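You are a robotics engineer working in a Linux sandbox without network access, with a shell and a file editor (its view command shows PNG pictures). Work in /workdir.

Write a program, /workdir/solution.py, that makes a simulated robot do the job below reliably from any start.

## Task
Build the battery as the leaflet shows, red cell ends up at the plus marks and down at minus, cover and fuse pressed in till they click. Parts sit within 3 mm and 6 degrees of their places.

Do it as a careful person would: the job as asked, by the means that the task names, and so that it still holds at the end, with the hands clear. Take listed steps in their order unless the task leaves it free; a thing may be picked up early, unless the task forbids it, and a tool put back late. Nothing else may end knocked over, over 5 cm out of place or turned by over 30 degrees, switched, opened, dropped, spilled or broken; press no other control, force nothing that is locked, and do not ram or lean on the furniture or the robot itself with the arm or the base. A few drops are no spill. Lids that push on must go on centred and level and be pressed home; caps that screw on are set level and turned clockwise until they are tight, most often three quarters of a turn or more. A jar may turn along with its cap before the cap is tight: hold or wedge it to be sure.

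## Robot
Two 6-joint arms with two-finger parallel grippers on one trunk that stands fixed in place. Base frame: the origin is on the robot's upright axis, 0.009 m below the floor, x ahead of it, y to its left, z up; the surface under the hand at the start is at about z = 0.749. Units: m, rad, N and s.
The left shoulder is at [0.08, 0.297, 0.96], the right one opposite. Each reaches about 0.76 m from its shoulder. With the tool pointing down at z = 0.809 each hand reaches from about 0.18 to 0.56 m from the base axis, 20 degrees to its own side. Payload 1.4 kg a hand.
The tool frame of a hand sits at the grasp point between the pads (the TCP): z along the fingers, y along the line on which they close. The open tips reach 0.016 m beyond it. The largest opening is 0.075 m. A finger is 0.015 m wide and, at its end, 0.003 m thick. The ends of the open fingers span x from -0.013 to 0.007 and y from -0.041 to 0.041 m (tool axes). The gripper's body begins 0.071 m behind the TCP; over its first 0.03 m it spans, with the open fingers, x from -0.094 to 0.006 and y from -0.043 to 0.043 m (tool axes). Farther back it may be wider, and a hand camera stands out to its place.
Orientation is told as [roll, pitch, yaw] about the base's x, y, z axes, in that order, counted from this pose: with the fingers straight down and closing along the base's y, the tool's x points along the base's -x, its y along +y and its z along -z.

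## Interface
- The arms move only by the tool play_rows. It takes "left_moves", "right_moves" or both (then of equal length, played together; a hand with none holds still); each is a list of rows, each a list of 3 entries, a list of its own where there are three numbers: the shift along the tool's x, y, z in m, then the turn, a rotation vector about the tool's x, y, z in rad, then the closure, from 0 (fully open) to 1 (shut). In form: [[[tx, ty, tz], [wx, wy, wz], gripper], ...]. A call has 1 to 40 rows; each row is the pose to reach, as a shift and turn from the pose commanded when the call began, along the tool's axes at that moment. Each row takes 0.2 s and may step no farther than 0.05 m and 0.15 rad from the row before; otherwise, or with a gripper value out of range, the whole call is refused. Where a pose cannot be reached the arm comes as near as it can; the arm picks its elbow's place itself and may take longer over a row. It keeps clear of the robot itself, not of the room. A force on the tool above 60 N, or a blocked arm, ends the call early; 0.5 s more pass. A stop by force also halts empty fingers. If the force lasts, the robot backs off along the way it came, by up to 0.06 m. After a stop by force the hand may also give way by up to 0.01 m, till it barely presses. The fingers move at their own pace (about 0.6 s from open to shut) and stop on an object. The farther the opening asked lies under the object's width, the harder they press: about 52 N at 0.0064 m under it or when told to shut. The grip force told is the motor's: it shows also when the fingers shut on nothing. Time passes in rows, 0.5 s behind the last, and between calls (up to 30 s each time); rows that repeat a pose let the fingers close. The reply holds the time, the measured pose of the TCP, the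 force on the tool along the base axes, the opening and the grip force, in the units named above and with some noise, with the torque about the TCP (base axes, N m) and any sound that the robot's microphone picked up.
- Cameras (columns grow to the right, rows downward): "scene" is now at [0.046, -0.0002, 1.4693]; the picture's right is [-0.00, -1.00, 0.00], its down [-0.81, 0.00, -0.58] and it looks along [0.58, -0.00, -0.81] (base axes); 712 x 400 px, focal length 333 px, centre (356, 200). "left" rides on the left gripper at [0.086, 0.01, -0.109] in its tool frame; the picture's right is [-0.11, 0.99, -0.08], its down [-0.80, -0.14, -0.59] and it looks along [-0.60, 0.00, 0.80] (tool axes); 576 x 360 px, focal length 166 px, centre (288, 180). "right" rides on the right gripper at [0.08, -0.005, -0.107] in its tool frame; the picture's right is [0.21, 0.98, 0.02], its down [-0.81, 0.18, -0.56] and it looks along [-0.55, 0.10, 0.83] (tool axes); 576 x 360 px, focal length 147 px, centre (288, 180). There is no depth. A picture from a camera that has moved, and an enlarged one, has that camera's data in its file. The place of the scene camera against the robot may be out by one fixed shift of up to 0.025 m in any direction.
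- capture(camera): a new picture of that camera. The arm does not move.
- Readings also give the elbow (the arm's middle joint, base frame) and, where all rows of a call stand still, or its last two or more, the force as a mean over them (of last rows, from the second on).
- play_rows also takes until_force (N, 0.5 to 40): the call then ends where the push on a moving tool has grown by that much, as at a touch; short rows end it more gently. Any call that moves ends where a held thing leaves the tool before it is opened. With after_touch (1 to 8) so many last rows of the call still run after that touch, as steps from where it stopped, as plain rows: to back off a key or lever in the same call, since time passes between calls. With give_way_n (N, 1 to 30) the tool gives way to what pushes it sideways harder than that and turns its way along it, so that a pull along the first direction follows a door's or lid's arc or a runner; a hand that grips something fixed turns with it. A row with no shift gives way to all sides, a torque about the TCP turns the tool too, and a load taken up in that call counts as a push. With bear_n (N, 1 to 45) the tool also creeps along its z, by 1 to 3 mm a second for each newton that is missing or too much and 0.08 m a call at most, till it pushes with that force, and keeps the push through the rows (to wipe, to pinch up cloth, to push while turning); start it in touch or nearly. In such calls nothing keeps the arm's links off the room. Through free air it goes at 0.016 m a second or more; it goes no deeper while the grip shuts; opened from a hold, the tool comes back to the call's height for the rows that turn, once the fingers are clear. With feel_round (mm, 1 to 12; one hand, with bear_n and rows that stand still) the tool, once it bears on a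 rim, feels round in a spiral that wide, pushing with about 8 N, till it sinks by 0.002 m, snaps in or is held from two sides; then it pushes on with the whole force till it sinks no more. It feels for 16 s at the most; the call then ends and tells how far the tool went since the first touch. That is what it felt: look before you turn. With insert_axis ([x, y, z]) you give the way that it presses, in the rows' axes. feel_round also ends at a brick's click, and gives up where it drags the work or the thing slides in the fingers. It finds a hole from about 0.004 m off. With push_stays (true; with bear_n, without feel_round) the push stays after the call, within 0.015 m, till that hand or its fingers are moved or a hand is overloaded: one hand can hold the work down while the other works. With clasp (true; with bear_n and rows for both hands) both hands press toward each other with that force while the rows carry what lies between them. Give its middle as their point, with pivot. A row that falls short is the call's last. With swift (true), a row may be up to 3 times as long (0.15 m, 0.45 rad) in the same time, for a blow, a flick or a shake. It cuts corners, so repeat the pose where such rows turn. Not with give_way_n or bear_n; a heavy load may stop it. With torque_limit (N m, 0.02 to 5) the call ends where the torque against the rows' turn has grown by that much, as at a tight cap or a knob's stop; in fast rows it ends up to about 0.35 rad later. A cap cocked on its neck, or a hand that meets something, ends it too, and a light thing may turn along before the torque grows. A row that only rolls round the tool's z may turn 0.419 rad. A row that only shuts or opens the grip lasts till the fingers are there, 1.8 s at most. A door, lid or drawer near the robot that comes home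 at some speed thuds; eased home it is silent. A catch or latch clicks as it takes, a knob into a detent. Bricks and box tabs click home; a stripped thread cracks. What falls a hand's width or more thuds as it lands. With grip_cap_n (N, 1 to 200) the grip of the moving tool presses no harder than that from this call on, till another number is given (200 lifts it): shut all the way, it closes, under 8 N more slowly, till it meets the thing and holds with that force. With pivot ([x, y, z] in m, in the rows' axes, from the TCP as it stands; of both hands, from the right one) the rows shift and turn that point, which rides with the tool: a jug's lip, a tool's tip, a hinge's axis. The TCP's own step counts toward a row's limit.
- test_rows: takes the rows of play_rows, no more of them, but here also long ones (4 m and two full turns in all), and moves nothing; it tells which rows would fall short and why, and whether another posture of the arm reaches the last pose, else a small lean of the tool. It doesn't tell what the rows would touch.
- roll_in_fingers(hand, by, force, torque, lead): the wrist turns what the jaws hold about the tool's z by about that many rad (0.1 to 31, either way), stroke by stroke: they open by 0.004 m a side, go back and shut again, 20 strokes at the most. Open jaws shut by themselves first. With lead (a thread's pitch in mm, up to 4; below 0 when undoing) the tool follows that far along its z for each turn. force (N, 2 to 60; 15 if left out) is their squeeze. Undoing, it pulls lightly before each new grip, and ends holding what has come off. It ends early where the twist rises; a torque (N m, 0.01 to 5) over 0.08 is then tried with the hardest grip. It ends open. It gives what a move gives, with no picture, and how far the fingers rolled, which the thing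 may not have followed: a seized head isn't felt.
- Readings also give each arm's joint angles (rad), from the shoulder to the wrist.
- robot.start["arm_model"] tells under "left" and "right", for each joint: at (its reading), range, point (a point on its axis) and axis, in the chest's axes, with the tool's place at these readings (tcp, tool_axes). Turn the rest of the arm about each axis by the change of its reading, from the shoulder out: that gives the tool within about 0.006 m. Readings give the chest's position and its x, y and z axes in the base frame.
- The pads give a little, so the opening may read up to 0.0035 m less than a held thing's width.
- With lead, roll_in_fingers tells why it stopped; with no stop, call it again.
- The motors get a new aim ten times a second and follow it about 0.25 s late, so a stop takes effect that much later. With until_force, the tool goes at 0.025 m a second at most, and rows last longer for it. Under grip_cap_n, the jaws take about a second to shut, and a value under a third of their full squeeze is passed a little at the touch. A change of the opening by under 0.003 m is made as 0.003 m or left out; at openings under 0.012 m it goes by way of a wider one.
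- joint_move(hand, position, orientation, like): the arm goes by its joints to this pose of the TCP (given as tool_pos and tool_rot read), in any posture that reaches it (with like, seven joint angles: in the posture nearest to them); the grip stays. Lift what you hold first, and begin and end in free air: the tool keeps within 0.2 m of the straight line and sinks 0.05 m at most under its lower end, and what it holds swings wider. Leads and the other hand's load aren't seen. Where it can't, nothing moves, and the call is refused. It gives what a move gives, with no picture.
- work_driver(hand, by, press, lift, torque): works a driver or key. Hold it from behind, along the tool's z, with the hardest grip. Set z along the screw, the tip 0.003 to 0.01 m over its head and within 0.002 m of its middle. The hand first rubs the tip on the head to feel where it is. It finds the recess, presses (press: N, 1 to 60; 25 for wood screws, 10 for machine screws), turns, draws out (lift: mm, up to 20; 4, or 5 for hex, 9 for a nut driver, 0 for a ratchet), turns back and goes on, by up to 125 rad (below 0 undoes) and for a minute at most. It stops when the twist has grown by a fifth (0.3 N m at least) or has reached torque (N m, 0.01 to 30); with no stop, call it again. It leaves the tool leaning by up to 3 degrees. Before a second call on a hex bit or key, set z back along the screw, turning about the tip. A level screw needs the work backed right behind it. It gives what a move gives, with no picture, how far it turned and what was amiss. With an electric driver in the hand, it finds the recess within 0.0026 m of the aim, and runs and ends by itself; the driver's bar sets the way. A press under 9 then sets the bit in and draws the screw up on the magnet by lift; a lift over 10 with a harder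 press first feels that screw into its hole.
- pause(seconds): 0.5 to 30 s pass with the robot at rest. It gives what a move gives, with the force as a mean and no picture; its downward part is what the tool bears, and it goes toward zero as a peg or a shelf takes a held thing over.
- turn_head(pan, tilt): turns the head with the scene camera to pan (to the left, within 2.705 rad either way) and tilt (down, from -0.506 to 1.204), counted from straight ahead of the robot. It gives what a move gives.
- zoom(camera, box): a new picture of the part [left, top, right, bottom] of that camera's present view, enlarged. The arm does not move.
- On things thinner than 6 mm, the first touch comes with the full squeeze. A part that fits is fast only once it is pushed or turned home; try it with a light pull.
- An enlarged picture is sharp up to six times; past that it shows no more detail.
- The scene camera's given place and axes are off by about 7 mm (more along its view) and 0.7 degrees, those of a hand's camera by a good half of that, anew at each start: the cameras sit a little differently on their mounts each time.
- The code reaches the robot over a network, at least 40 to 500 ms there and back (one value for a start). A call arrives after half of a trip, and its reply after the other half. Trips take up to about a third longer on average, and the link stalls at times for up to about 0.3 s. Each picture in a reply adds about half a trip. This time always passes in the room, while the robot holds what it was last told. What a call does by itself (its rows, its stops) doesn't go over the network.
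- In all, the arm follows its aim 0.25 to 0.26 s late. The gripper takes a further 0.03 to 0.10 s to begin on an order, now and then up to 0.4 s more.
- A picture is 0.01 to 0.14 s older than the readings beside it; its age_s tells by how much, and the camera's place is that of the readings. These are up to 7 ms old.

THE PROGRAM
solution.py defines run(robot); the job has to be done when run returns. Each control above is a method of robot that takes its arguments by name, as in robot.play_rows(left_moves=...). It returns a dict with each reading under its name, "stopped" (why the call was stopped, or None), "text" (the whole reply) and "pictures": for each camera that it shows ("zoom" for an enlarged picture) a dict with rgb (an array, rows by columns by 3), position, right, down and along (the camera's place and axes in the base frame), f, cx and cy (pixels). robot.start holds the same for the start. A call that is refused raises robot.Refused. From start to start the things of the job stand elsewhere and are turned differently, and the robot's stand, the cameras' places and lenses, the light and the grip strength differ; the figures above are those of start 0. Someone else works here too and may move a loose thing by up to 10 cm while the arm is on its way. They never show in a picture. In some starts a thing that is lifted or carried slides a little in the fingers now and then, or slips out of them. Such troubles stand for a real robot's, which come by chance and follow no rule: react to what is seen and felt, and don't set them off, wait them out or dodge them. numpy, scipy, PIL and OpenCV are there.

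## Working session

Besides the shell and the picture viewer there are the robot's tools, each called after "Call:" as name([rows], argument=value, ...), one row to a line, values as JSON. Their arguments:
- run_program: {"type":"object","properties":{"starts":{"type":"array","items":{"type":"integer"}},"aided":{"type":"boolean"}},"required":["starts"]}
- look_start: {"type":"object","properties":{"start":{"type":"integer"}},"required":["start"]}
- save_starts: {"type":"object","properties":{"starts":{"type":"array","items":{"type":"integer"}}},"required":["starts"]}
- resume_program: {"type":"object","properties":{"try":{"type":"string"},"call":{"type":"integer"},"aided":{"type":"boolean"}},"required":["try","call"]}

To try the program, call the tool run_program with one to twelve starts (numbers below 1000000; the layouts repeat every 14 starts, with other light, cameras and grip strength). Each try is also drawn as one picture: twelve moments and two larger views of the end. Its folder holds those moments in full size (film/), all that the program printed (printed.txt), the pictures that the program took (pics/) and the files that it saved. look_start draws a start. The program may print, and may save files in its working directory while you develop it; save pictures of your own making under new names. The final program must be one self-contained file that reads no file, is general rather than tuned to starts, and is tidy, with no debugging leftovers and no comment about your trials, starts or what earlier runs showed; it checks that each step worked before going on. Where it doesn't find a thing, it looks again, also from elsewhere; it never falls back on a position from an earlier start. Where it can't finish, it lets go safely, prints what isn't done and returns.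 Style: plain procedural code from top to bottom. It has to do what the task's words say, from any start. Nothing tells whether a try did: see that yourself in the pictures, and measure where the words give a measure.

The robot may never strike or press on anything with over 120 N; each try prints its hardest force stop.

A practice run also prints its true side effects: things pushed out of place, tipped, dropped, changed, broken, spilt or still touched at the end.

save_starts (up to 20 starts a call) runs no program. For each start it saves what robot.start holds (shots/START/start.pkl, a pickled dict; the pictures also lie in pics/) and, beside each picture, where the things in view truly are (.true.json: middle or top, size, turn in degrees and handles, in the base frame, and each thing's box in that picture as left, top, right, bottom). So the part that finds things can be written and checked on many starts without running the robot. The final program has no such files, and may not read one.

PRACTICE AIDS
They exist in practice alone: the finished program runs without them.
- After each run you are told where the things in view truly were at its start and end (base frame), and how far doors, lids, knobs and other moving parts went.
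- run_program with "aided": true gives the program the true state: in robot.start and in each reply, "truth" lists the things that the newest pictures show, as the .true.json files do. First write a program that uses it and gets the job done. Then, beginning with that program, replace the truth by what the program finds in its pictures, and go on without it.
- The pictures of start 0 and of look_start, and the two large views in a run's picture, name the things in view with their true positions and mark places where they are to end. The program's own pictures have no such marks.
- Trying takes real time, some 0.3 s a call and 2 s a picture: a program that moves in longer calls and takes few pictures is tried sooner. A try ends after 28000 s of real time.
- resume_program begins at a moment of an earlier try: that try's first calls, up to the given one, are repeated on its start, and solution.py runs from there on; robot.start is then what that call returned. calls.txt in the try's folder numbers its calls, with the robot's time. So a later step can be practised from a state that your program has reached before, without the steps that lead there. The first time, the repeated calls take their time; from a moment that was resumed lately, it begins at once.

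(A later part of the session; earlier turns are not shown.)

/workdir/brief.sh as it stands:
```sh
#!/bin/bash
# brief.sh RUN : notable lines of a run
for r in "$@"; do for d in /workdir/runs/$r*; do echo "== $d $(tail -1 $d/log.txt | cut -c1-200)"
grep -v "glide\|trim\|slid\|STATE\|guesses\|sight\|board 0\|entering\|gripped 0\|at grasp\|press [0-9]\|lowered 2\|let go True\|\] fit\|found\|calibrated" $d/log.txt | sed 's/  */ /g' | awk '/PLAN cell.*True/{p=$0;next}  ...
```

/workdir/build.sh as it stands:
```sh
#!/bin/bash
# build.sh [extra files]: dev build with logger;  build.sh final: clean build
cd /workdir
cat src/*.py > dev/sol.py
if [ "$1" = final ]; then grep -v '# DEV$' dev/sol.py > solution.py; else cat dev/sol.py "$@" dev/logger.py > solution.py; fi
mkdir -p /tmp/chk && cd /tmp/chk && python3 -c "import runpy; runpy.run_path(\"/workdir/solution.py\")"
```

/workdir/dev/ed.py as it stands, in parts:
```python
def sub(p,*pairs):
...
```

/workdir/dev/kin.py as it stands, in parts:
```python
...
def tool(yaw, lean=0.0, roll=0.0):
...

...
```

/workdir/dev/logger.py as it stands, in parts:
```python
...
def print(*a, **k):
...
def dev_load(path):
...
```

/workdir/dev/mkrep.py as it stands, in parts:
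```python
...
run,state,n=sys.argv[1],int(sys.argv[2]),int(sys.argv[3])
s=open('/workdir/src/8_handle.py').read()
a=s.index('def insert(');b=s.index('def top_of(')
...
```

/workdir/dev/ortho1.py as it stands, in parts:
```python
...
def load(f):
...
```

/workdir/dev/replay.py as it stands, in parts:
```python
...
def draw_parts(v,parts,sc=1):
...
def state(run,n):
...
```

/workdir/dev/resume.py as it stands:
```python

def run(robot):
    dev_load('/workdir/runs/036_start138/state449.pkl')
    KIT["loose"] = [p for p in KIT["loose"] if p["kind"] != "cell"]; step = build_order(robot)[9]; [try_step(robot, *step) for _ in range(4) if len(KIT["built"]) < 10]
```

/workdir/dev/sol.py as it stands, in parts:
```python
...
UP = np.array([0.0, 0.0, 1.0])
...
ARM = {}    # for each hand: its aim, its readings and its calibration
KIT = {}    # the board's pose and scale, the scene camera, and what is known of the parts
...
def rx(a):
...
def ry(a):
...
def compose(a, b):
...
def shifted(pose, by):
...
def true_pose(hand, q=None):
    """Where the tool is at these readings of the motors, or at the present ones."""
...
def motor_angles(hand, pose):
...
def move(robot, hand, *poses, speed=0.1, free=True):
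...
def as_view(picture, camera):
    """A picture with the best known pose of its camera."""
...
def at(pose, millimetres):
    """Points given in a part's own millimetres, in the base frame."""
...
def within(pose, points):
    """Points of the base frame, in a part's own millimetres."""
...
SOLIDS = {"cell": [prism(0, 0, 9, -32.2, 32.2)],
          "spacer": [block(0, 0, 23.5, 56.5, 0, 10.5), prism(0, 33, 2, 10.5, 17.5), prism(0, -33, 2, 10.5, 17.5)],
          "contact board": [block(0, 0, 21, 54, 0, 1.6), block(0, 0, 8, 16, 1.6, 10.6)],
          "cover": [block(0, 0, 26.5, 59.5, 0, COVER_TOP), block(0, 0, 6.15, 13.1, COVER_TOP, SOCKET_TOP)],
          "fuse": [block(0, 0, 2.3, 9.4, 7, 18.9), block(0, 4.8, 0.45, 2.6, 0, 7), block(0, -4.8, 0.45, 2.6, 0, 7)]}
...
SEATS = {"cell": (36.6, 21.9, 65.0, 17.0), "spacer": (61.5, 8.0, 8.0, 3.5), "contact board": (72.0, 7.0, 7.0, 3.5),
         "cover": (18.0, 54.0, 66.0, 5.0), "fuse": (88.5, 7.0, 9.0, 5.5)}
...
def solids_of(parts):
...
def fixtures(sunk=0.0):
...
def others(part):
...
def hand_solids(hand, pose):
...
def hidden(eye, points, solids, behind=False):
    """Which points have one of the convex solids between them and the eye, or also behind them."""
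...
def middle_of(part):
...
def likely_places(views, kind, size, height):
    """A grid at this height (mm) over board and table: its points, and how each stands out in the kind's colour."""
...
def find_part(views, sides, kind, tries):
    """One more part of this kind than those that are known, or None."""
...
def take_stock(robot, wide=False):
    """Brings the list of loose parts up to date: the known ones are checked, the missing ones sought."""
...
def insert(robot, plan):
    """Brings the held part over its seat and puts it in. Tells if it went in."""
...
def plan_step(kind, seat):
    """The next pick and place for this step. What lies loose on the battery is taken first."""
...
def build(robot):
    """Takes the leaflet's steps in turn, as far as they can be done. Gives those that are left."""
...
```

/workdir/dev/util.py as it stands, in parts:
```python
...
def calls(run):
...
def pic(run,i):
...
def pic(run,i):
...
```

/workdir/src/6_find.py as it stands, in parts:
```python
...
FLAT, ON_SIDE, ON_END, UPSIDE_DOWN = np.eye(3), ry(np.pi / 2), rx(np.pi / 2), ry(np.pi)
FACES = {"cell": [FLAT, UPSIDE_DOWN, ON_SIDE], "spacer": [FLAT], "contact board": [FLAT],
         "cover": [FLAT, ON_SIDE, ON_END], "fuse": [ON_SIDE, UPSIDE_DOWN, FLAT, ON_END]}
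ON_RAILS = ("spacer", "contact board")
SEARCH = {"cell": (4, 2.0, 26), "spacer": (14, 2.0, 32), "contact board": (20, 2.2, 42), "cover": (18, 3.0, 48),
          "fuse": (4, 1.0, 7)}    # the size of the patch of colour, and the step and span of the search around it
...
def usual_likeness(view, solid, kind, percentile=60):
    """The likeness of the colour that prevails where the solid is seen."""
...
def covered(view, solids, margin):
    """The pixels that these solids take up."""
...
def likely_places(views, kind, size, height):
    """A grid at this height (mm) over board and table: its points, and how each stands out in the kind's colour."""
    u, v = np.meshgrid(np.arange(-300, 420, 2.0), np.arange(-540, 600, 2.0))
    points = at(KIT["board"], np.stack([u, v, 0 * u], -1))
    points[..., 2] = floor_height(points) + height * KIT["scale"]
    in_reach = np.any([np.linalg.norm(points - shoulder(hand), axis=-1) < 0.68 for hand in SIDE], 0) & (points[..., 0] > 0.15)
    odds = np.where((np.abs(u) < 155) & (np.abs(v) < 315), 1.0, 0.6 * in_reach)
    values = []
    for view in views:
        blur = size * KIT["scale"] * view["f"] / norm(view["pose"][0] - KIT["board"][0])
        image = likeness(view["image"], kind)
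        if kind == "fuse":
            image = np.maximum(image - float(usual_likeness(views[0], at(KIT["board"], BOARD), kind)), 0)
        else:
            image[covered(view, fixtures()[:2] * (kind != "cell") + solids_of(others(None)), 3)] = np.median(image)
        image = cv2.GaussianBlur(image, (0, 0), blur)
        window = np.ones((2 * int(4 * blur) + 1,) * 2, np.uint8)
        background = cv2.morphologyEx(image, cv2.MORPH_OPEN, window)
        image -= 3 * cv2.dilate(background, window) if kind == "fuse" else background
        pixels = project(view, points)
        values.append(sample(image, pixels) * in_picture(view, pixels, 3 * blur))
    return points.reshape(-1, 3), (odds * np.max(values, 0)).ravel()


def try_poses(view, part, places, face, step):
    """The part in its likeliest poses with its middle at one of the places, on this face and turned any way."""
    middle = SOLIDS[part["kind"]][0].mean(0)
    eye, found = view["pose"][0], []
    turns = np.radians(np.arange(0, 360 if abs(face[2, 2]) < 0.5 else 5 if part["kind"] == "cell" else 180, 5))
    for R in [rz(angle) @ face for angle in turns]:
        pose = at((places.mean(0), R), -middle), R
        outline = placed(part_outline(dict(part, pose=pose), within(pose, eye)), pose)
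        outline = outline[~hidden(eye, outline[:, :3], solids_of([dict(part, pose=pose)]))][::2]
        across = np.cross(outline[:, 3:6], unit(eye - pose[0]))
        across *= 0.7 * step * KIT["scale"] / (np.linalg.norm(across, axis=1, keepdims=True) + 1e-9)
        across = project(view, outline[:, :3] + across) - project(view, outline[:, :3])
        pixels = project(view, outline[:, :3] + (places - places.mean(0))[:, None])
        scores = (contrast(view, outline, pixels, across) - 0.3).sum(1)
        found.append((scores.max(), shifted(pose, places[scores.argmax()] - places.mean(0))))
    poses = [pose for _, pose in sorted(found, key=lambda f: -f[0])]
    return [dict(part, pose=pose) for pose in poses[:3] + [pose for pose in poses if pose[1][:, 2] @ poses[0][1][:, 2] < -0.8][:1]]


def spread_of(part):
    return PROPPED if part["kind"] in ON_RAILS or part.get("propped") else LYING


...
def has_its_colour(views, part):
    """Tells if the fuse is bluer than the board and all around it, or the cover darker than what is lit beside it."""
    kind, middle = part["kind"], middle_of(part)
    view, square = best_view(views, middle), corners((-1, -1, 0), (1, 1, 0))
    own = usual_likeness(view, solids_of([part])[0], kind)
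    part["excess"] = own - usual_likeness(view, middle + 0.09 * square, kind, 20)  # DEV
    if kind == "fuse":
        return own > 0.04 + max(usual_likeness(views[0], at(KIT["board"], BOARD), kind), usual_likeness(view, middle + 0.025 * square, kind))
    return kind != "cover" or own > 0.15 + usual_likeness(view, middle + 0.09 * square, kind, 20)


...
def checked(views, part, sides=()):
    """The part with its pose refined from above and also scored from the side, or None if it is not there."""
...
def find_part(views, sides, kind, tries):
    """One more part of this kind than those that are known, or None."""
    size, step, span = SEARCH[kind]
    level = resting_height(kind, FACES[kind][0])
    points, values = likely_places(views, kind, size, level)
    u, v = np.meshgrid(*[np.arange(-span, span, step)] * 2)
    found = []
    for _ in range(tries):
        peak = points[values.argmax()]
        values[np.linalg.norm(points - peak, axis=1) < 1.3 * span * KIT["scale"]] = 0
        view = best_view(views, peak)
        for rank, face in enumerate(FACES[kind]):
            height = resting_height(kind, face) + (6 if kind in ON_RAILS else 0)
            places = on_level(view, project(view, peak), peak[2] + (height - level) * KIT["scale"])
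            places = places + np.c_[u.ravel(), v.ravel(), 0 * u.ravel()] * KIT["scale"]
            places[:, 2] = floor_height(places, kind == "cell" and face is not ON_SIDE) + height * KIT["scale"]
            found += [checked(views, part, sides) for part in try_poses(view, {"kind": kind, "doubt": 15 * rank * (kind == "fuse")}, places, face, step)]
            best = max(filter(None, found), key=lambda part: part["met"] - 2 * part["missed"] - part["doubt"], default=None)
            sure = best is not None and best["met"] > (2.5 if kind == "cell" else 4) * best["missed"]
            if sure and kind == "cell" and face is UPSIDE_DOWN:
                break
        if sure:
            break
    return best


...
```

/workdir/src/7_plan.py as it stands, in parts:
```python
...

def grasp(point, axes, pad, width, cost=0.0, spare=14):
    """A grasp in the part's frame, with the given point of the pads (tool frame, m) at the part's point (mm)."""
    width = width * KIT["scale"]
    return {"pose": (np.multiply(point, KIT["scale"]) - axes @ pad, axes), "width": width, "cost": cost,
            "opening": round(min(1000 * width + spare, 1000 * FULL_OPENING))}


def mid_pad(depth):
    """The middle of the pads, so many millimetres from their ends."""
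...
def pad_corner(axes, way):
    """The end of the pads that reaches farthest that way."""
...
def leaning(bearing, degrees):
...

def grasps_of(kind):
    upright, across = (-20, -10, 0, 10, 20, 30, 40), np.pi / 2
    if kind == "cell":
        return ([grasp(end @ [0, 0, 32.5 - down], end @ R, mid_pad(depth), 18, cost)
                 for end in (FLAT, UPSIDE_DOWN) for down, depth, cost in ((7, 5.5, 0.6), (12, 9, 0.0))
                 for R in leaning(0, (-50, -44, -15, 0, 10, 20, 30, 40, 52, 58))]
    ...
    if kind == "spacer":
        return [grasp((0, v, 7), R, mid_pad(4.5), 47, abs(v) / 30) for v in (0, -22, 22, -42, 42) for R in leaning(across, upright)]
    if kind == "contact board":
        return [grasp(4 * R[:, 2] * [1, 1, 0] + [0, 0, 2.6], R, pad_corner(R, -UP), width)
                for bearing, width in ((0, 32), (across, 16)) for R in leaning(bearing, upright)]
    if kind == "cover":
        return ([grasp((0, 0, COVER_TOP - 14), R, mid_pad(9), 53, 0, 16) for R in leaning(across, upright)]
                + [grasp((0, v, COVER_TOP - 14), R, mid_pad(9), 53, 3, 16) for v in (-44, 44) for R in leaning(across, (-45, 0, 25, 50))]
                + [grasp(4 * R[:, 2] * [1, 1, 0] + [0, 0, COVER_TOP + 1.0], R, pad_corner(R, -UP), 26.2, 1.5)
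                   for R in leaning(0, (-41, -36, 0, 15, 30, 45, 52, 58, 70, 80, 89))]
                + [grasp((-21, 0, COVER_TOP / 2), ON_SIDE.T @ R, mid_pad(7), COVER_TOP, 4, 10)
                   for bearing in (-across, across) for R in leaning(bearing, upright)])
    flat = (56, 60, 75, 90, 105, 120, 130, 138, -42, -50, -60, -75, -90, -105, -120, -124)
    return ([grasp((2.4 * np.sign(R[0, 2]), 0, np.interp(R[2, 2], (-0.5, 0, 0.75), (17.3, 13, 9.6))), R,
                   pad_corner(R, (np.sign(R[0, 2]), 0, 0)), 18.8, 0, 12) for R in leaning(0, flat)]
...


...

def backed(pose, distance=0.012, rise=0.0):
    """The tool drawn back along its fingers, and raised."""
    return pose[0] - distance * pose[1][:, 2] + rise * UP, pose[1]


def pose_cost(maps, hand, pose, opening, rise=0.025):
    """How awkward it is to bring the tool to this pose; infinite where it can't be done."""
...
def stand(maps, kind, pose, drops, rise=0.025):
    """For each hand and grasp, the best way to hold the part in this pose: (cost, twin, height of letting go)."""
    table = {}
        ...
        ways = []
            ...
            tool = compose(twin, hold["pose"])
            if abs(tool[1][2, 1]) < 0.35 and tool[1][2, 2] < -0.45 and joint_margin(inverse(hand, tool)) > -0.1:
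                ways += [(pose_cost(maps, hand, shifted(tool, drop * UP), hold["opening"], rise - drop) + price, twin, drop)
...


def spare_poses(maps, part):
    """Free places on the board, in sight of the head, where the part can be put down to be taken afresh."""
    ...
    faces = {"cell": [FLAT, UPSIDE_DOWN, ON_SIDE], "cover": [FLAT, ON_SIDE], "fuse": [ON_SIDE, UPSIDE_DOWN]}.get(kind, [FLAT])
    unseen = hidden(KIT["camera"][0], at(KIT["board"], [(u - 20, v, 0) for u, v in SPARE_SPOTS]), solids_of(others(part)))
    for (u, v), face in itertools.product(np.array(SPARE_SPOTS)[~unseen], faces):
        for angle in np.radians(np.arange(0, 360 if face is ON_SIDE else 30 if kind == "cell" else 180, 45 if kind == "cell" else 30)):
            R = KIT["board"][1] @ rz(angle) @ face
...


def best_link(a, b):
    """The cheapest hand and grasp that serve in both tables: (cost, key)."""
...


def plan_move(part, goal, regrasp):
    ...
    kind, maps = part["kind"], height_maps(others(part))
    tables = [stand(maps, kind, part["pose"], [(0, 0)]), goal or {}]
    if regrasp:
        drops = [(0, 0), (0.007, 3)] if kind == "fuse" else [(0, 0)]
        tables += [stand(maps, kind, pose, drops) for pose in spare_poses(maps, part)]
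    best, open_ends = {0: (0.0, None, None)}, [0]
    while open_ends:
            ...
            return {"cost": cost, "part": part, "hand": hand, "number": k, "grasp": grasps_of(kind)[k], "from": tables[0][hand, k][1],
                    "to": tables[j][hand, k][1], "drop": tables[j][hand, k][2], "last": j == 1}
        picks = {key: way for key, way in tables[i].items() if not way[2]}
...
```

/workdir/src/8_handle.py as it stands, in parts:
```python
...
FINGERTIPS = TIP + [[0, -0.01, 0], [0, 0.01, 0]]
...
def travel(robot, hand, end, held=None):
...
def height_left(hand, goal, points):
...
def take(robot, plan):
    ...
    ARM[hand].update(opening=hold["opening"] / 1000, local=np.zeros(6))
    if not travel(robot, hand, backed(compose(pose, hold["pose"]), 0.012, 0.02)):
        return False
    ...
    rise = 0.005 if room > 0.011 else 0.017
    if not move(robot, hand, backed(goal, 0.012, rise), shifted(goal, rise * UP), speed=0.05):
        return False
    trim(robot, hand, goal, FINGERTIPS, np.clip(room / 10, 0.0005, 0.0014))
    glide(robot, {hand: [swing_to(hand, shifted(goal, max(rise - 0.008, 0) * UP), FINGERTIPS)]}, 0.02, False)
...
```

View /workdir/a.png

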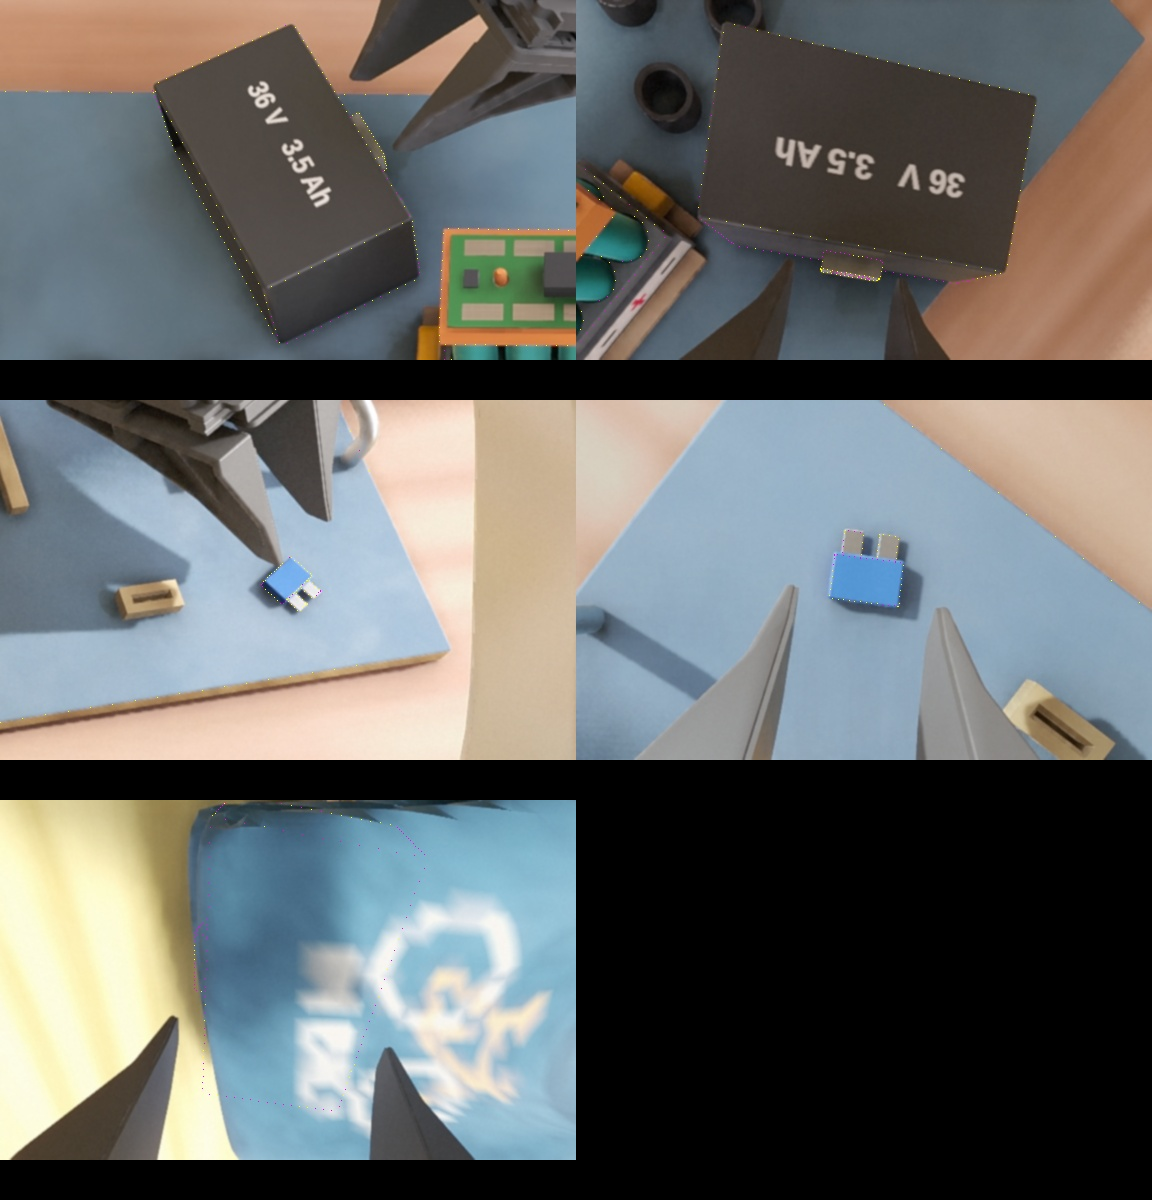

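```bash
cd /workdir && cp -r src dev/src_c10a && cat > dev/x.py <<'E'
from ed import *
sub('6_find.py',
("""FACES = {"cell": [FLAT, UPSIDE_DOWN, ON_SIDE], "spacer": [FLAT], "contact board": [FLAT],
         "cover": [FLAT, ON_SIDE, ON_END], "fuse": [ON_SIDE, UPSIDE_DOWN, FLAT, ON_END]}""",
"""FACES = {"cell": [FLAT, UPSIDE_DOWN, ON_SIDE], "spacer": [FLAT, UPSIDE_DOWN, ry(2.85)], "contact board": [FLAT, UPSIDE_DOWN],
         "cover": [FLAT, ON_SIDE, ON_END, UPSIDE_DOWN, ry(2.77)], "fuse": [ON_SIDE, UPSIDE_DOWN, FLAT, ON_END]}"""),
("""            image[covered(view, fixtures()[:2] * (kind != "cell") + solids_of(others(None)), 3)] = np.median(image)""",
"""            hands = [solid for hand in ARM for solid in hand_solids(hand, true_pose(hand)) if view["camera"] == "scene"]
            image[covered(view, fixtures()[:2] * (kind != "cell") + solids_of(others(None)) + hands, 3)] = np.median(image)"""),
("360 if abs(face[2, 2]) < 0.5 else 5","360 if abs(face[2, 2]) < 0.99 else 5"),
("""    \"\"\"Tells if the fuse is bluer than the board and all around it, or the cover darker than what is lit beside it.\"\"\"
""","""    \"\"\"The fuse is bluer than all around it, the cover darker than what is lit beside it, the contact board's back all green.\"\"\"
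"""),
("""    return kind != "cover" or own >""","""    if kind == "contact board" and flipped(part):
        return usual_likeness(view, solids_of([part])[1], kind, 30) > 0.6 * own > 0
    return kind != "cover" or own >"""),
("""def spread_of(part):
""","""def flipped(part):
    return part["kind"] not in ("cell", "fuse") and part["pose"][1][2, 2] < -0.5


def spread_of(part):
"""),
("(6 if kind in ON_RAILS else 0)","(6 if kind in ON_RAILS and face is FLAT else 0)"),
("""            found += [checked(views, part, sides) for part in try_poses(view, {"kind": kind, "doubt": 15 * rank * (kind == "fuse")}, places, face, step)]""",
"""            guess = {"kind": kind, "doubt": 15 * rank if kind == "fuse" else 30 * (kind != "cell" and face[2, 2] < -0.5),
                     "propped": 0.5 < abs(face[2, 2]) < 0.99}
            found += [checked(views, part, sides) for part in try_poses(view, guess, places, face, step)]"""))
sub('7_plan.py',
("""def grasp(point, axes, pad, width, cost=0.0, spare=14):
    \"\"\"A grasp in the part's frame, with the given point of the pads (tool frame, m) at the part's point (mm).\"\"\"
    width = width * KIT["scale"]
    return {"pose": (np.multiply(point, KIT["scale"]) - axes @ pad, axes), "width": width, "cost": cost,
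""","""def backed(pose, distance=0.012):
    \"\"\"The tool drawn back along its fingers.\"\"\"
    return shifted(pose, -distance * pose[1][:, 2])


def grasp(point, axes, pad, width, cost=0.0, spare=14, aside=0.0):
    \"\"\"A grasp in the part's frame, with the given point of the pads (tool frame, m) at the part's point (mm).\"\"\"
    width, pose = width * KIT["scale"], (np.multiply(point, KIT["scale"]) - axes @ pad, axes)
    return {"pose": pose, "approach": shifted(backed(pose), aside), "width": width, "cost": cost,
"""),
("""def backed(pose, distance=0.012, rise=0.0):
    \"\"\"The tool drawn back along its fingers, and raised.\"\"\"
    return pose[0] - distance * pose[1][:, 2] + rise * UP, pose[1]


""",""),
("""def grasps_of(kind):
    upright, across = (-20, -10, 0, 10, 20, 30, 40), np.pi / 2
""","""def grasps_from_behind(width, depths, places, leans):
    return [grasp(UPSIDE_DOWN @ [0, v, -depth], UPSIDE_DOWN @ R, pad_corner(R, -UP), width, 3, 18)
            for depth in depths for v in places for R in leaning(np.pi / 2, leans)]


def grasps_of(kind):
    upright, across = (-20, -10, 0, 10, 20, 30, 40), np.pi / 2
"""),
("""        return [grasp((0, v, 7), R, mid_pad(4.5), 47, abs(v) / 30) for v in (0, -22, 22, -42, 42) for R in leaning(across, upright)]
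""","""        return ([grasp((0, v, 7), R, mid_pad(4.5), 47, abs(v) / 30) for v in (0, -22, 22, -42, 42) for R in leaning(across, upright)]
                + grasps_from_behind(47, [7.5], (-35, -10, 15), (0, 25, 50, 53)))
"""),
("""        return [grasp(4 * R[:, 2] * [1, 1, 0] + [0, 0, 2.6], R, pad_corner(R, -UP), width)
                for bearing, width in ((0, 32), (across, 16)) for R in leaning(bearing, upright)]
""","""        return ([grasp(4 * R[:, 2] * [1, 1, 0] + [0, 0, 2.6], R, pad_corner(R, -UP), width)
                 for bearing, width in ((0, 32), (across, 16)) for R in leaning(bearing, upright)]
                + grasps_from_behind(42, [6.5], (-35, -10, 15), (0, 25, 50, 53)))
"""),
("pad_corner(R, -UP), 26.2, 1.5)\n","pad_corner(R, -UP), 26.2, 1.5, aside=0.011 * (1 + R[2, 2]) * UP)\n"),
("""                   for bearing in (-across, across) for R in leaning(bearing, upright)])
""","""                   for bearing in (-across, across) for R in leaning(bearing, upright)]
                + grasps_from_behind(53, [24], (-38, 0), (-40, 0, 25, 50)))
"""),
("abs(tool[1][2, 1]) < 0.35","abs(tool[1][2, 1]) < 0.4"),
("""    unseen = hidden(""","""    faces += flipped(part) * ([UPSIDE_DOWN] if kind in ON_RAILS else [UPSIDE_DOWN, ON_END])
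    unseen = hidden("""),
("360 if face is ON_SIDE else 30","360 if abs(face[2, 2]) < 0.5 else 30"),
("""def best_link(a, b):""","""def toppling(maps, kind, poses):
    \"\"\"The table of ways to stand a flat part on its end so that, when let go, it tips into one of these poses.\"\"\"
    table = {}
    for pose, end in itertools.product(poses, (-1, 1)):
        hinge, R = np.array([0, -end * SOLIDS[kind][0][:, 1].max(), 0]), rx(1.2 * end)
        for key, way in stand(maps, kind, (at(pose, hinge - R @ hinge), pose[1] @ R), [(0, 0)]).items():
            table[key] = min(way, table.get(key, way), key=lambda way: way[0])
    return table


def best_link(a, b):"""),
("""    tables = [stand(maps, kind, part["pose"], [(0, 0)]), goal or {}]
    if regrasp:
        drops = [(0, 0), (0.007, 3)] if kind == "fuse" else [(0, 0)]
        tables += [stand(maps, kind, pose, drops) for pose in spare_poses(maps, part)]
""","""    spare, turn_over = spare_poses(maps, part) if regrasp else [], goal is not None and kind in ON_RAILS and flipped(part)
    if turn_over:
        goal = toppling(maps, kind, [pose for pose in spare if pose[1][2, 2] > 0])
    drops = [(0, 0), (0.007, 3)] if kind == "fuse" else [(0, 0)]
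    tables = [stand(maps, kind, part["pose"], [(0, 0)]), goal or {}] + [stand(maps, kind, pose, drops) for pose in spare]
"""),
('"last": j == 1}','"last": j == 1 and not turn_over}'))
sub('7_plan.py',("def grasps_from_behind(width, depths, places, leans):","def grasps_from_behind(width, depth, places, leans):"),("for depth in depths for v","for v"),("[7.5]","7.5"),("[6.5]","6.5"),("[24]","24"))
sub('8_handle.py',
("""travel(robot, hand, backed(compose(pose, hold["pose"]), 0.012, 0.02))""","""travel(robot, hand, shifted(compose(pose, hold["approach"]), 0.02 * UP))"""),
("""    if not move(robot, hand, backed(goal, 0.012, rise), shifted(goal, rise * UP), speed=0.05):
        return False
""","""    above = [shifted(compose(part["pose"], hold[name]), rise * UP) for name in ("approach", "pose")]
    if not move(robot, hand, *above, speed=0.05) or height_left(hand, goal, FINGERTIPS) > rise + 0.009:
        print("The way to the", part["kind"], "is blocked.")
        return False
"""))
E
cd dev && python3 x.py && cd .. && ./build.sh && grep -n "backed" src/*.py | cut -c1-150; cat dev/t_plan.py; cat dev/t_find.py; cat res.sh
```

```text
src/7_plan.py:58:def backed(pose, distance=0.012):
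src/7_plan.py:66:    return {"pose": pose, "approach": shifted(backed(pose), aside), "width": width, "cost": cost,
src/7_plan.py:143:        cost = max(cost, crowding(maps, backed(pose), cloud))
src/8_handle.py:168:    pose = backed(true_pose(hand))
from replay import *
import time
from multiprocessing import Pool
def desc(m):
    if m is None: return 'NONE'
    a=compose(m['from'],m['grasp']['pose']);b=compose(m['to'],m['grasp']['pose'])
    L=lambda t:int(round(np.degrees(np.arccos(-t[1][2,2]))*(1 if t[1][2,0]<=0 else -1)))
    if m['part']['kind']=='cell' and m['last'] and m['cost']<5: return '.'
    to='' if m['last'] else '*%d,%d'%tuple(within(KIT['board'],middle_of(dict(m['part'],pose=m['to'])))[:2].round())
    return f"{m['part']['kind'][:3]}:{m['hand'][0]}w{m['grasp']['width']*1000:.0f},{L(a)}>{L(b)},d{m['drop']*1000:.0f},c{m['cost']:.1f}{to}".replace(',d0','')
def one(run):
    A,K,V=pickle.load(open(run+'/scene.pkl','rb'));ARM.update(A);KIT.update(K,loose=pickle.load(open(run+'/loose.pkl','rb')),built=[]);KIT['home']=KIT['board']
    gripper_cloud.cache_clear()
    out=[];t=time.time()
    for p in KIT['loose']:
        u,v,z=within(KIT['board'],middle_of(p))
        if u<-140 and abs(v)<315:
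            m=plan_move(p,None,True);out.append('STRAY '+desc(m))
            if m: p['pose']=m['to']
    put_board(shifted(KIT['board'],-KIT['board'][1][:,0]*(KIT['board'][0][0]-float(os.environ.get('X',WORKING_DISTANCE)))))
    steps=[('cell',(*POCKETS[i],36.6),FLAT if i%2 else UPSIDE_DOWN) for i in (1,3,0,2,4,5,7,9,6,8)]+[(k,(0,0,SEATS[k][0]),FLAT) for k in list(SEATS)[1:]]
    for kind,p,R in steps:
        for _ in range(4):
            m=plan_step(kind,(p,R));out.append(desc(m))
            if m is None: m={'part':[x for x in KIT['loose'] if x['kind']==kind][0],'last':True,'to':seat_pose(kind,(p,R))}
            m['part']['pose']=m['to']
            if m['last']: break
        forget(m['part']);KIT['built'].append(m['part'])
    print(run[-7:],KIT['board'][0][1].round(3),f'{time.time()-t:.0f}s',*out,flush=True)
with Pool(2) as p: p.map(one,[r for r in RUNS if not sys.argv[1:] or r.split('start')[1] in sys.argv[1:]],1)
from replay import *
import time
from multiprocessing import Pool
N={'cell':'battery cell','spacer':'cell spacer','contact board':'contact board','cover':'battery cover','fuse':'blade fuse'}
def one(run):
    sol.print=lambda *a: None
    A,K,V=pickle.load(open(run+'/scene.pkl','rb'));ARM.update(A);KIT.update(K)
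    for v in V: v['image']=v['image'].astype(np.float32)
    t=time.time();seek_missing(V[:3],V[3:]);t=time.time()-t
    out=[];E=[]
    p,s,yaw=true_board(run);T=truth(run)
    for part in KIT['loose']:
        pts=np.vstack(SOLIDS[part['kind']]);c=within(KIT['board'],at(part['pose'],(pts.min(0)+pts.max(0))/2))
        e=min([norm(((np.array(x['centre'])-p)@rz(np.radians(yaw))/s*1000-c)[:2]) for x in T if x['name']==N[part['kind']]])
        sh=100*part['met']//(part['met']+part['missed'])
        if part['kind']=='cell': E.append((e,sh,round(part['pose'][1][2,2]),part['excess']))
        else: out.append(f"{part['kind'][:3]}{'' if abs(part['pose'][1][2,2])>.9 else 'L'}{e:.0f}({sh},{part['excess']:.2f})")
    E=np.array(E)
    print(run[-7:],f'{t:.0f}s',len(E),'sum',E[:,2].sum(),'maxerr',E[:,0].max().round(1),'minshare',E[:,1].min(),E[:,3].min().round(2),*out,flush=True)
    pickle.dump(KIT['loose'],open(run+'/loose.pkl','wb'))
with Pool(2) as p: p.map(one,[r for r in RUNS if not sys.argv[1:] or r.split('start')[1] in sys.argv[1:]],1)
#!/bin/bash
# res.sh RUN CALL 'python statements'
cat > /workdir/dev/resume.py <<F

def run(robot):
    dev_load('/workdir/runs/$1/state$(printf %03d $2).pkl')
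    $3
F
/workdir/build.sh /workdir/dev/resume.py
```

```bash
cd /workdir && export OMP_NUM_THREADS=1 OPENBLAS_NUM_THREADS=1; python3 dev/t_find.py; X=0.38 python3 dev/t_plan.py 1 3 6 9 | cut -c1-260; cat > dev/t_flip.py <<'E'
from replay import *
import time
run,st,n,kind=sys.argv[1],int(sys.argv[2]),int(sys.argv[3]),sys.argv[4]
run='runs/'+run;state(run,st)
L=calls(run)
it=iter(range(n,n+50))
def lk(r,c,p):
    k=next(it);assert L[k][1]['camera']==c,(k,L[k][:2]);return as_view(pic(run,k),c)
sol.look=lk
t=time.time();take_stock(None);print(time.time()-t)
seat=((0,0,SEATS[kind][0]),FLAT)
for _ in range(4):
    t=time.time();m=plan_step(kind,seat)
    a=compose(m['from'],m['grasp']['pose']);b=compose(m['to'],m['grasp']['pose'])
    Ln=lambda t:int(round(np.degrees(np.arccos(-t[1][2,2]))*(1 if t[1][2,0]<=0 else -1)))
    print(round(time.time()-t),m['hand'],m['number'],round(m['cost'],1),Ln(a),Ln(b),within(KIT['board'],middle_of(dict(m['part'],pose=m['to']))).round(),m['to'][1][:,2].round(2),m['last'],motor_angles(m['hand'],b).round(2))
    m['part']['pose']=m['to']
    if m['last'] or kind!='cover' and not flipped(m['part']): break
E
python3 dev/t_flip.py 041_start141 475 476 "contact board"; python3 dev/t_flip.py 041_start143 521 522 cover
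```

```text
_start1 8s 10 sum 0.0 maxerr 2.3 minshare 77.0 0.25 spa1(100,0.45) con2(98,0.21) covL1(98,1.24) fusL0(93,0.50)
_start0 8s 10 sum 0.0 maxerr 0.9 minshare 81.0 0.0 spa1(100,0.41) con4(98,0.26) cov1(94,1.32) fusL1(98,0.31)
_start2 7s 10 sum 0.0 maxerr 2.7 minshare 83.0 0.24 spa0(100,0.34) con2(96,0.23) cov2(96,1.32) fusL0(100,0.35)
_start5 7s 10 sum 0.0 maxerr 1.1 minshare 77.0 0.3 spa0(100,0.36) con2(98,0.16) cov1(99,1.23) fusL1(97,0.45)
_start3 16s 10 sum 0.0 maxerr 0.9 minshare 88.0 0.19 spa1(100,0.43) con3(92,0.17) covL1(84,0.67) fusL1(95,0.45)
_start7 8s 10 sum 0.0 maxerr 1.6 minshare 89.0 0.0 spa2(100,0.36) con1(96,0.17) covL0(93,1.09) fusL1(96,0.37)
_start8 8s 10 sum 0.0 maxerr 2.5 minshare 89.0 0.22 spa0(99,0.33) con2(98,0.20) covL1(96,1.27) fusL1(95,0.40)
_start9 8s 10 sum 0.0 maxerr 3.1 minshare 90.0 0.17 spa1(98,0.25) con3(96,0.18) covL1(97,0.42) fusL2(94,0.41)
start10 8s 10 sum 0.0 maxerr 1.6 minshare 93.0 -0.0 spa19(83,0.28) con2(95,0.14) cov1(99,1.31) fusL1(91,0.25)
start11 7s 10 sum 0.0 maxerr 1.2 minshare 91.0 0.28 spa1(100,0.41) con5(95,0.20) covL1(94,0.96) fusL1(93,0.49)
start12 10s 10 sum 0.0 maxerr 0.9 minshare 84.0 0.32 spa1(98,0.24) con4(97,0.14) cov1(88,1.05) fusL1(95,0.19)
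start13 28s 10 sum -1.0 maxerr 1.1 minshare 93.0 0.35 spa0(98,0.42) con3(97,0.21) covL1(79,1.22) fusL2(90,0.55)
lost contact board [-2.  3. 77.]
found contact board [ 123. -176.    8.] [-0.04 -0.01 -1.  ] 208 10 0.25
1.319993257522583
lost cover [ 26. 188.  27.]
found cover [ 42. 188.  36.] [-0.05 -0.02 -1.  ] 264 24 1.28
5.9777467250823975multiprocessing.pool.RemoteTraceback: 
"""
Traceback (most recent call last):
  File "/workdir/dev/t_plan.py", line 24, in one
    m=plan_step(kind,(p,R));out.append(desc(m))
  File "/workdir/dev/sol.py", line 1923, in plan_step
    plans = list(filter(None, [plan_move(part, goal, regrasp) for part in ([stray] if stray else parts)]))
                               ~~~~~~~~~^^^^^^^^^^^^^^^^^^^^^
  File "/workdir/dev/sol.py", line 1487, in plan_move
    spare, turn_over = spare_poses(maps, part) if regrasp else [], goal is not None and kind in ON_RAILS and flipped(part)
                       ~~~~~~~~~~~^^^^^^^^^^^^
  File "/workdir/dev/sol.py", line 1458, in spare_poses
    faces += flipped(part) * ([UPSIDE_DOWN] if kind in ON_RAILS else [UPSIDE_DOWN, ON_END])
             ~~~~~~~~~~~~~~^~~~~~~~~~~~~~~~~~~~~~~~~~~~~~~~~~~~~~~~~~~~~~~~~~~~~~~~~~~~~~~~
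TypeError: can't multiply sequence by non-int of type 'numpy.bool'
"""

The above exception was the direct cause of the following exception:

Traceback (most recent call last):
  File "/workdir/dev/t_plan.py", line 30, in <module>
    with Pool(2) as p: p.map(one,[r for r in RUNS if not sys.argv[1:] or r.split('start')[1] in sys.argv[1:]],1)
                       ~~~~~^^^^^^^^^^^^^^^^^^^^^^^^^^^^^^^^^^^^^^^^^^^^^^^^^^^^^^^^^^^^^^^^^^^^^^^^^^^^^^^^^^^^
TypeError: can't multiply sequence by non-int of type 'numpy.bool'
Traceback (most recent call last):
  File "/workdir/dev/t_flip.py", line 13, in <module>
    t=time.time();m=plan_step(kind,seat)
                    ~~~~~~~~~^^^^^^^^^^^
  File "/workdir/dev/sol.py", line 1923, in plan_step
    plans = list(filter(None, [plan_move(part, goal, regrasp) for part in ([stray] if stray else parts)]))
                               ~~~~~~~~~^^^^^^^^^^^^^^^^^^^^^
  File "/workdir/dev/sol.py", line 1487, in plan_move
    spare, turn_over = spare_poses(maps, part) if regrasp else [], goal is not None and kind in ON_RAILS and flipped(part)
                       ~~~~~~~~~~~^^^^^^^^^^^^
  File "/workdir/dev/sol.py", line 1458, in spare_poses
    faces += flipped(part) * ([UPSIDE_DOWN] if kind in ON_RAILS else [UPSIDE_DOWN, ON_END])
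             ~~~~~~~~~~~~~~^~~~~~~~~~~~~~~~~~~~~~~~~~~~~~~~~~~~~~~~~~~~~~~~~~~~~~~~~~~~~~~~
TypeError: can't multiply sequence by non-int of type 'numpy.bool'
Traceback (most recent call last):
  File "/workdir/dev/t_flip.py", line 13, in <module>
    t=time.time();m=plan_step(kind,seat)
                    ~~~~~~~~~^^^^^^^^^^^
  File "/workdir/dev/sol.py", line 1923, in plan_step
    plans = list(filter(None, [plan_move(part, goal, regrasp) for part in ([stray] if stray else parts)]))
                               ~~~~~~~~~^^^^^^^^^^^^^^^^^^^^^
  File "/workdir/dev/sol.py", line 1487, in plan_move
    spare, turn_over = spare_poses(maps, part) if regrasp else [], goal is not None and kind in ON_RAILS and flipped(part)
                       ~~~~~~~~~~~^^^^^^^^^^^^
  File "/workdir/dev/sol.py", line 1458, in spare_poses
    faces += flipped(part) * ([UPSIDE_DOWN] if kind in ON_RAILS else [UPSIDE_DOWN, ON_END])
             ~~~~~~~~~~~~~~^~~~~~~~~~~~~~~~~~~~~~~~~~~~~~~~~~~~~~~~~~~~~~~~~~~~~~~~~~~~~~~~
TypeError: can't multiply sequence by non-int of type 'numpy.bool'
```

```bash
cd /workdir && export OMP_NUM_THREADS=1 OPENBLAS_NUM_THREADS=1; cat > dev/x.py <<'E'
from ed import *
sub('7_plan.py',("""    faces += flipped(part) * ([UPSIDE_DOWN] if kind in ON_RAILS else [UPSIDE_DOWN, ON_END])
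""","""    if flipped(part):
        faces += [UPSIDE_DOWN] if kind in ON_RAILS else [UPSIDE_DOWN, ON_END]
"""))
E
cd dev && python3 x.py && cd .. && ./build.sh; cat > dev/y.py <<'E'
from replay import *
run='runs/010_start10'
A,K,V=pickle.load(open(run+'/scene.pkl','rb'));ARM.update(A);KIT.update(K)
for v in V: v['image']=v['image'].astype(np.float32)
ck=sol.checked;fp=sol.fit_part
def fit(views,part,*a):
    r=fp(views,part,*a);print(views[0]['camera'],within(KIT['board'],middle_of(dict(part,pose=r[0]))).round(),r[0][1][:,2].round(2),r[2:]);return r
sol.fit_part=fit
P,val=likely_places(V[:3],'spacer',14,5);print(within(KIT['board'],P[val.argmax()]))
p=find_part(V[:3],V[3:],'spacer',2)
cv2.imwrite('a.png',draw_parts(V[2],[p]))
E
python3 dev/y.py;  python3 dev/t_flip.py 041_start141 475 476 "contact board"; python3 dev/t_flip.py 041_start143 521 522 cover
```

```text
[ -30. -160.    5.]
scene [ -32. -175.   10.] [-0.    0.08  1.  ] (np.int64(138), np.int64(44))
scene [ -32. -175.   11.] [-0.    0.08  1.  ] (np.int64(136), np.int64(46))
scene [ -33. -175.   11.] [-0.    0.08  1.  ] (np.int64(138), np.int64(44))
scene [ -34. -180.   12.] [ 0.03  0.01 -1.  ] (np.int64(58), np.int64(24))
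scene [ -34. -179.   12.] [ 0.01 -0.03 -1.  ] (np.int64(59), np.int64(23))
scene [ -35. -181.   12.] [ 0.03  0.03 -1.  ] (np.int64(58), np.int64(24))
scene [ -33. -181.   11.] [ 0.05  0.01 -1.  ] (np.int64(58), np.int64(24))
scene [ -30. -179.   11.] [-0.19  0.15 -0.97] (np.int64(66), np.int64(16))
right [ -30. -179.   12.] [-0.18  0.09 -0.98] (np.int64(40), np.int64(5))
scene [ -30. -179.   12.] [-0.2   0.14 -0.97] (np.int64(67), np.int64(15))
right [ -30. -179.   12.] [-0.18  0.09 -0.98] (np.int64(40), np.int64(6))
lost contact board [-2.  3. 77.]
found contact board [ 123. -176.    8.] [-0.04 -0.01 -1.  ] 208 10 0.25
1.3287639617919922
1 right 22 14.7 -2 0 [-103.  -30.   10.] [ 0.  0. -1.] False [ 0.89  0.52  2.08  0.51 -0.01 -0.85]
1 right 16 9.1 50 -61 [-118.  -62.   51.] [-0.54  0.76  0.36] False [ 0.03  0.87  1.9   1.15 -0.82  0.54]
lost cover [ 26. 188.  27.]
found cover [ 42. 188.  36.] [-0.05 -0.02 -1.  ] 264 24 1.28
5.879908084869385
2 left 44 12.7 -42 50 [ -90. -115.   59.] [ 0.42 -0.91  0.  ] False [-1.15  0.59  1.96 -0.29  0.01 -0.03]
0 right 6 4.8 -50 40 [ 0.  0. 53.] [0. 0. 1.] True [ 0.41  0.37  2.08  0.33 -0.6  -0.87]
```

View /workdir/a.png

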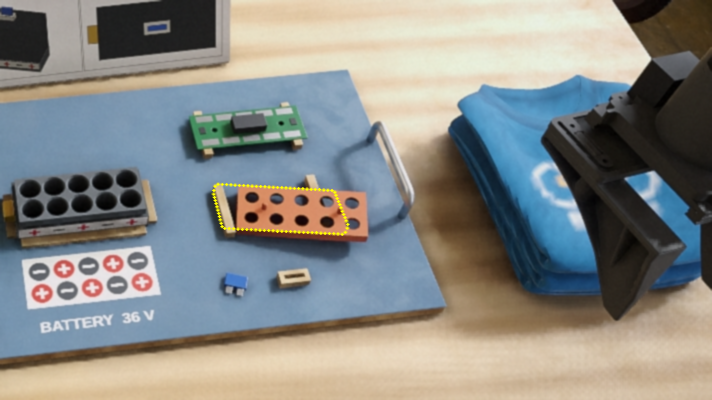

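```bash
cd /workdir && sed -i 's/"spacer": (14, 2.0, 32)/"spacer": (14, 2.2, 46)/' src/6_find.py && grep -n "STATE 10" runs/041_start141/log.txt && cat > mres.py <<'E'
"""mres.py RUN:STATE:'statements' ... one resume program for several moments"""
import sys,subprocess
sys.path.insert(0,'/workdir/dev')
from util import *
out="\ndef run(robot):\n    D = {}\n"
for i,a in enumerate(sys.argv[1:]):
    run,n,code=a.split(':',2);n=int(n)
    r=[c[2] for c in calls('/workdir/runs/'+run)[:n+1] if 'clock' in c[2]][-1]
    out+=f"    def f{i}():\n        dev_load('/workdir/runs/{run}/state{n:03d}.pkl')\n"+"".join(f"        {l}\n" for l in code.split('\n'))+f"    D[{r['clock']}] = f{i}\n"
    print(run,n,r['clock'])
out+="    print(robot.start.get('clock'))\n    D[min(D, key=lambda c: abs(c - robot.start['clock']))]()\n"
open('/workdir/dev/resume.py','w').write(out)
subprocess.run(['/workdir/build.sh','/workdir/dev/resume.py'])
E
python3 mres.py '041_start141:475:for _ in range(5): len(KIT["built"]) == 11 and try_step(robot, "contact board", ((0,0,72.0),FLAT))' '041_start143:521:for _ in range(5): len(KIT["built"]) == 12 and try_step(robot, "cover", ((0,0,18.0),FLAT))'
```

```text
416:[419] STATE 10
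041_start141 475 760.4
041_start143 521 785.4
```

Call:
resume_program(try="041_start141", call=475)

```text
start 141: the program ran to its end; ended at 904 s after 77 calls; force stops 0; side effects: pack board was pushed out of place; picture: runs/042_start141/film.png
truly, at the start (base frame, m): battery cell middle [0.453, 0.036, 0.781], turned -130.0 degrees; battery cell middle [0.449, 0.084, 0.781], turned 88.0 degrees; battery cell middle [0.431, 0.15, 0.781], turned 85.0 degrees; battery cell middle [0.441, 0.204, 0.781], turned 71.0 degrees; battery cell middle [0.484, -0.001, 0.781], turned -34.0 degrees; battery cell middle [0.492, 0.089, 0.781], turned -61.0 degrees; battery cell middle [0.485, 0.159, 0.781], turned 67.0 degrees; battery cell middle [0.53, 0.022, 0.781], turned -160.0 degrees; battery cell middle [0.534, 0.092, 0.781], turned 65.0 degrees; battery cell middle [0.53, 0.139, 0.781], turned 161.0 degrees; cell spacer middle [0.565, -0.222, 0.766], turned -85.0 degrees; contact board middle [0.658, -0.231, 0.761], turned -59.0 degrees; battery cover middle [0.626, 0.078, 0.775], turned 94.0 degrees; blade fuse middle [0.459, -0.202, 0.752], turned -109.0 degrees; blue t-shirt middle [0.495, 0.44, 0.77], its own corners (two of the hem, then the upper outer ends) [[0.419, 0.425, 0.74], [0.49, 0.442, 0.74], [0.555, 0.344, 0.74], [0.435, 0.51, 0.74]], the middle of its top edge [0.582, 0.424, 0.744], 20% lying open; battery base middle [0.568, -0.049, 0.762], turned -85.0 degrees
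truly, at the end (base frame, m): battery cell middle [0.389, -0.091, 0.785], turned 173.0 degrees; battery cell middle [0.391, -0.111, 0.785], turned 80.0 degrees; battery cell middle [0.367, -0.092, 0.785], turned 62.0 degrees; battery cell middle [0.37, -0.113, 0.785], turned 31.0 degrees; battery cell middle [0.385, -0.048, 0.785], turned -44.0 degrees; battery cell middle [0.364, -0.05, 0.785], turned -85.0 degrees; battery cell middle [0.366, -0.071, 0.785], turned 37.0 degrees; battery cell middle [0.383, -0.028, 0.785], turned -126.0 degrees; battery cell middle [0.362, -0.029, 0.785], turned 134.0 degrees; cell spacer middle [0.376, -0.07, 0.817], turned -85.0 degrees; contact board middle [0.376, -0.07, 0.824], turned 95.0 degrees; battery cover middle [0.434, 0.062, 0.775], turned 93.0 degrees; blade fuse middle [0.267, -0.218, 0.752], turned -109.0 degrees; blue t-shirt middle [0.495, 0.44, 0.77], its own corners (two of the hem, then the upper outer ends) [[0.419, 0.425, 0.74], [0.49, 0.442, 0.74], [0.555, 0.344, 0.74], [0.435, 0.51, 0.74]], the middle of its top edge [0.582, 0.424, 0.744], 20% lying open; folded blue t-shirt middle [0.576, -0.523, 0.79], turned -85.0 degrees; folded blue t-shirt middle [0.577, -0.522, 0.769], turned -83.0 degrees
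real s 178 cpu 13
```

Call:
resume_program(try="041_start143", call=521)

```text
start 143: the program ran to its end; ended at 923 s after 78 calls; force stops 0; side effects: pack board was pushed out of place; picture: runs/043_start143/film.png
truly, at the start (base frame, m): battery cell middle [0.412, -0.042, 0.789], turned -155.0 degrees; battery cell middle [0.447, 0.039, 0.789], turned -135.0 degrees; battery cell middle [0.434, 0.135, 0.789], turned -11.0 degrees; battery cell middle [0.453, 0.19, 0.789], turned 46.0 degrees; battery cell middle [0.496, -0.06, 0.789], turned -174.0 degrees; battery cell middle [0.49, 0.086, 0.789], turned -67.0 degrees; battery cell middle [0.48, 0.119, 0.789], turned -147.0 degrees; battery cell middle [0.512, -0.011, 0.789], turned -80.0 degrees; battery cell middle [0.533, 0.057, 0.789], turned -178.0 degrees; battery cell middle [0.537, 0.106, 0.789], turned -140.0 degrees; cell spacer middle [0.587, -0.264, 0.77], turned 31.0 degrees; contact board middle [0.479, -0.284, 0.77], turned 103.0 degrees; battery cover middle [0.59, 0.082, 0.783], turned 81.0 degrees; blade fuse middle [0.388, -0.263, 0.759], turned 101.0 degrees; folded blue t-shirt middle [0.462, -0.561, 0.796], turned -95.0 degrees; folded blue t-shirt middle [0.464, -0.56, 0.775], turned -94.0 degrees
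truly, at the end (base frame, m): battery cell middle [0.39, -0.062, 0.793], turned -175.0 degrees; battery cell middle [0.392, -0.041, 0.793], turned -108.0 degrees; battery cell middle [0.384, -0.127, 0.793], turned 0.0 degrees; battery cell middle [0.366, -0.082, 0.793], turned 5.0 degrees; battery cell middle [0.385, -0.106, 0.793], turned -147.0 degrees; battery cell middle [0.368, -0.06, 0.793], turned -86.0 degrees; battery cell middle [0.362, -0.125, 0.793], turned 131.0 degrees; battery cell middle [0.364, -0.104, 0.793], turned -142.0 degrees; battery cell middle [0.37, -0.038, 0.793], turned -176.0 degrees; cell spacer middle [0.377, -0.083, 0.827], turned 85.0 degrees; contact board middle [0.377, -0.083, 0.833], turned -95.0 degrees; battery cover middle [0.377, -0.083, 0.813], turned -96.0 degrees; blade fuse middle [0.224, -0.248, 0.759], turned 101.0 degrees; folded blue t-shirt middle [0.462, -0.561, 0.796], turned -95.0 degrees; folded blue t-shirt middle [0.464, -0.56, 0.775], turned -94.0 degrees; folded blue t-shirt middle [0.466, -0.568, 0.754], turned -97.0 degrees
real s 198 cpu 11
```

```bash
cd /workdir && ./brief.sh 042 043 | cut -c1-130; python3 mres.py '041_start141:419:p = [x for x in KIT["loose"] if x["kind"] == "spacer"][0]
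p["pose"] = compose(p["pose"], (KIT["scale"] * 10.5 * UP, UPSIDE_DOWN))
seat = ((0,0,61.5),FLAT)
carry_out(robot, plan_step("spacer", seat))
dev_save("flipped")
for _ in range(5): len(KIT["built"]) == 10 and try_step(robot, "spacer", seat)'
```

```text
== /workdir/runs/042_start141 [77] SEATED contact board [-0.9  0.4  0.2] [1.5 0.1]
[0] 763.5
[3] lost contact board [-5. 2. 78.]
[5] PLAN contact board right 14.7 False 0 22 0.04 [ 123. -176. 9.] [-103. -30. 11.]
[26] PLAN contact board right 9.1 False 0 16 0.04 [-105. -31. 8.] [-117. -62. 50.]
[47] lost contact board [-118. -64. 47.]
[49] PLAN contact board left 2.6 True 0 10 0.015 [-108. -71. 3.] [ 0. 0. 72.]
[77] SEATED contact board [-0.9 0.4 0.2] [1.5 0.1]
== /workdir/runs/043_start143 [78] SEATED cover [-1.   0.6  0.2] [0.4 0.1]
[0] 785.4
[3] lost cover [ 26. 188. 27.]
[5] PLAN cover left 12.7 False 0 44 0.053 [ 38. 187. 77.] [-107. -85. 59.]
[25] PLAN cover right 4.8 True 0 6 0.053 [-105. -88. 59.] [ 0. 0. 18.]
[60] SEATED cover [-0.7 0.8 1.4] [0.3 0.1]
[69] TEXT heard: snap
[71] pressed 35 1 -1.0
[78] SEATED cover [-1. 0.6 0.2] [0.4 0.1]
041_start141 419 679.7
```

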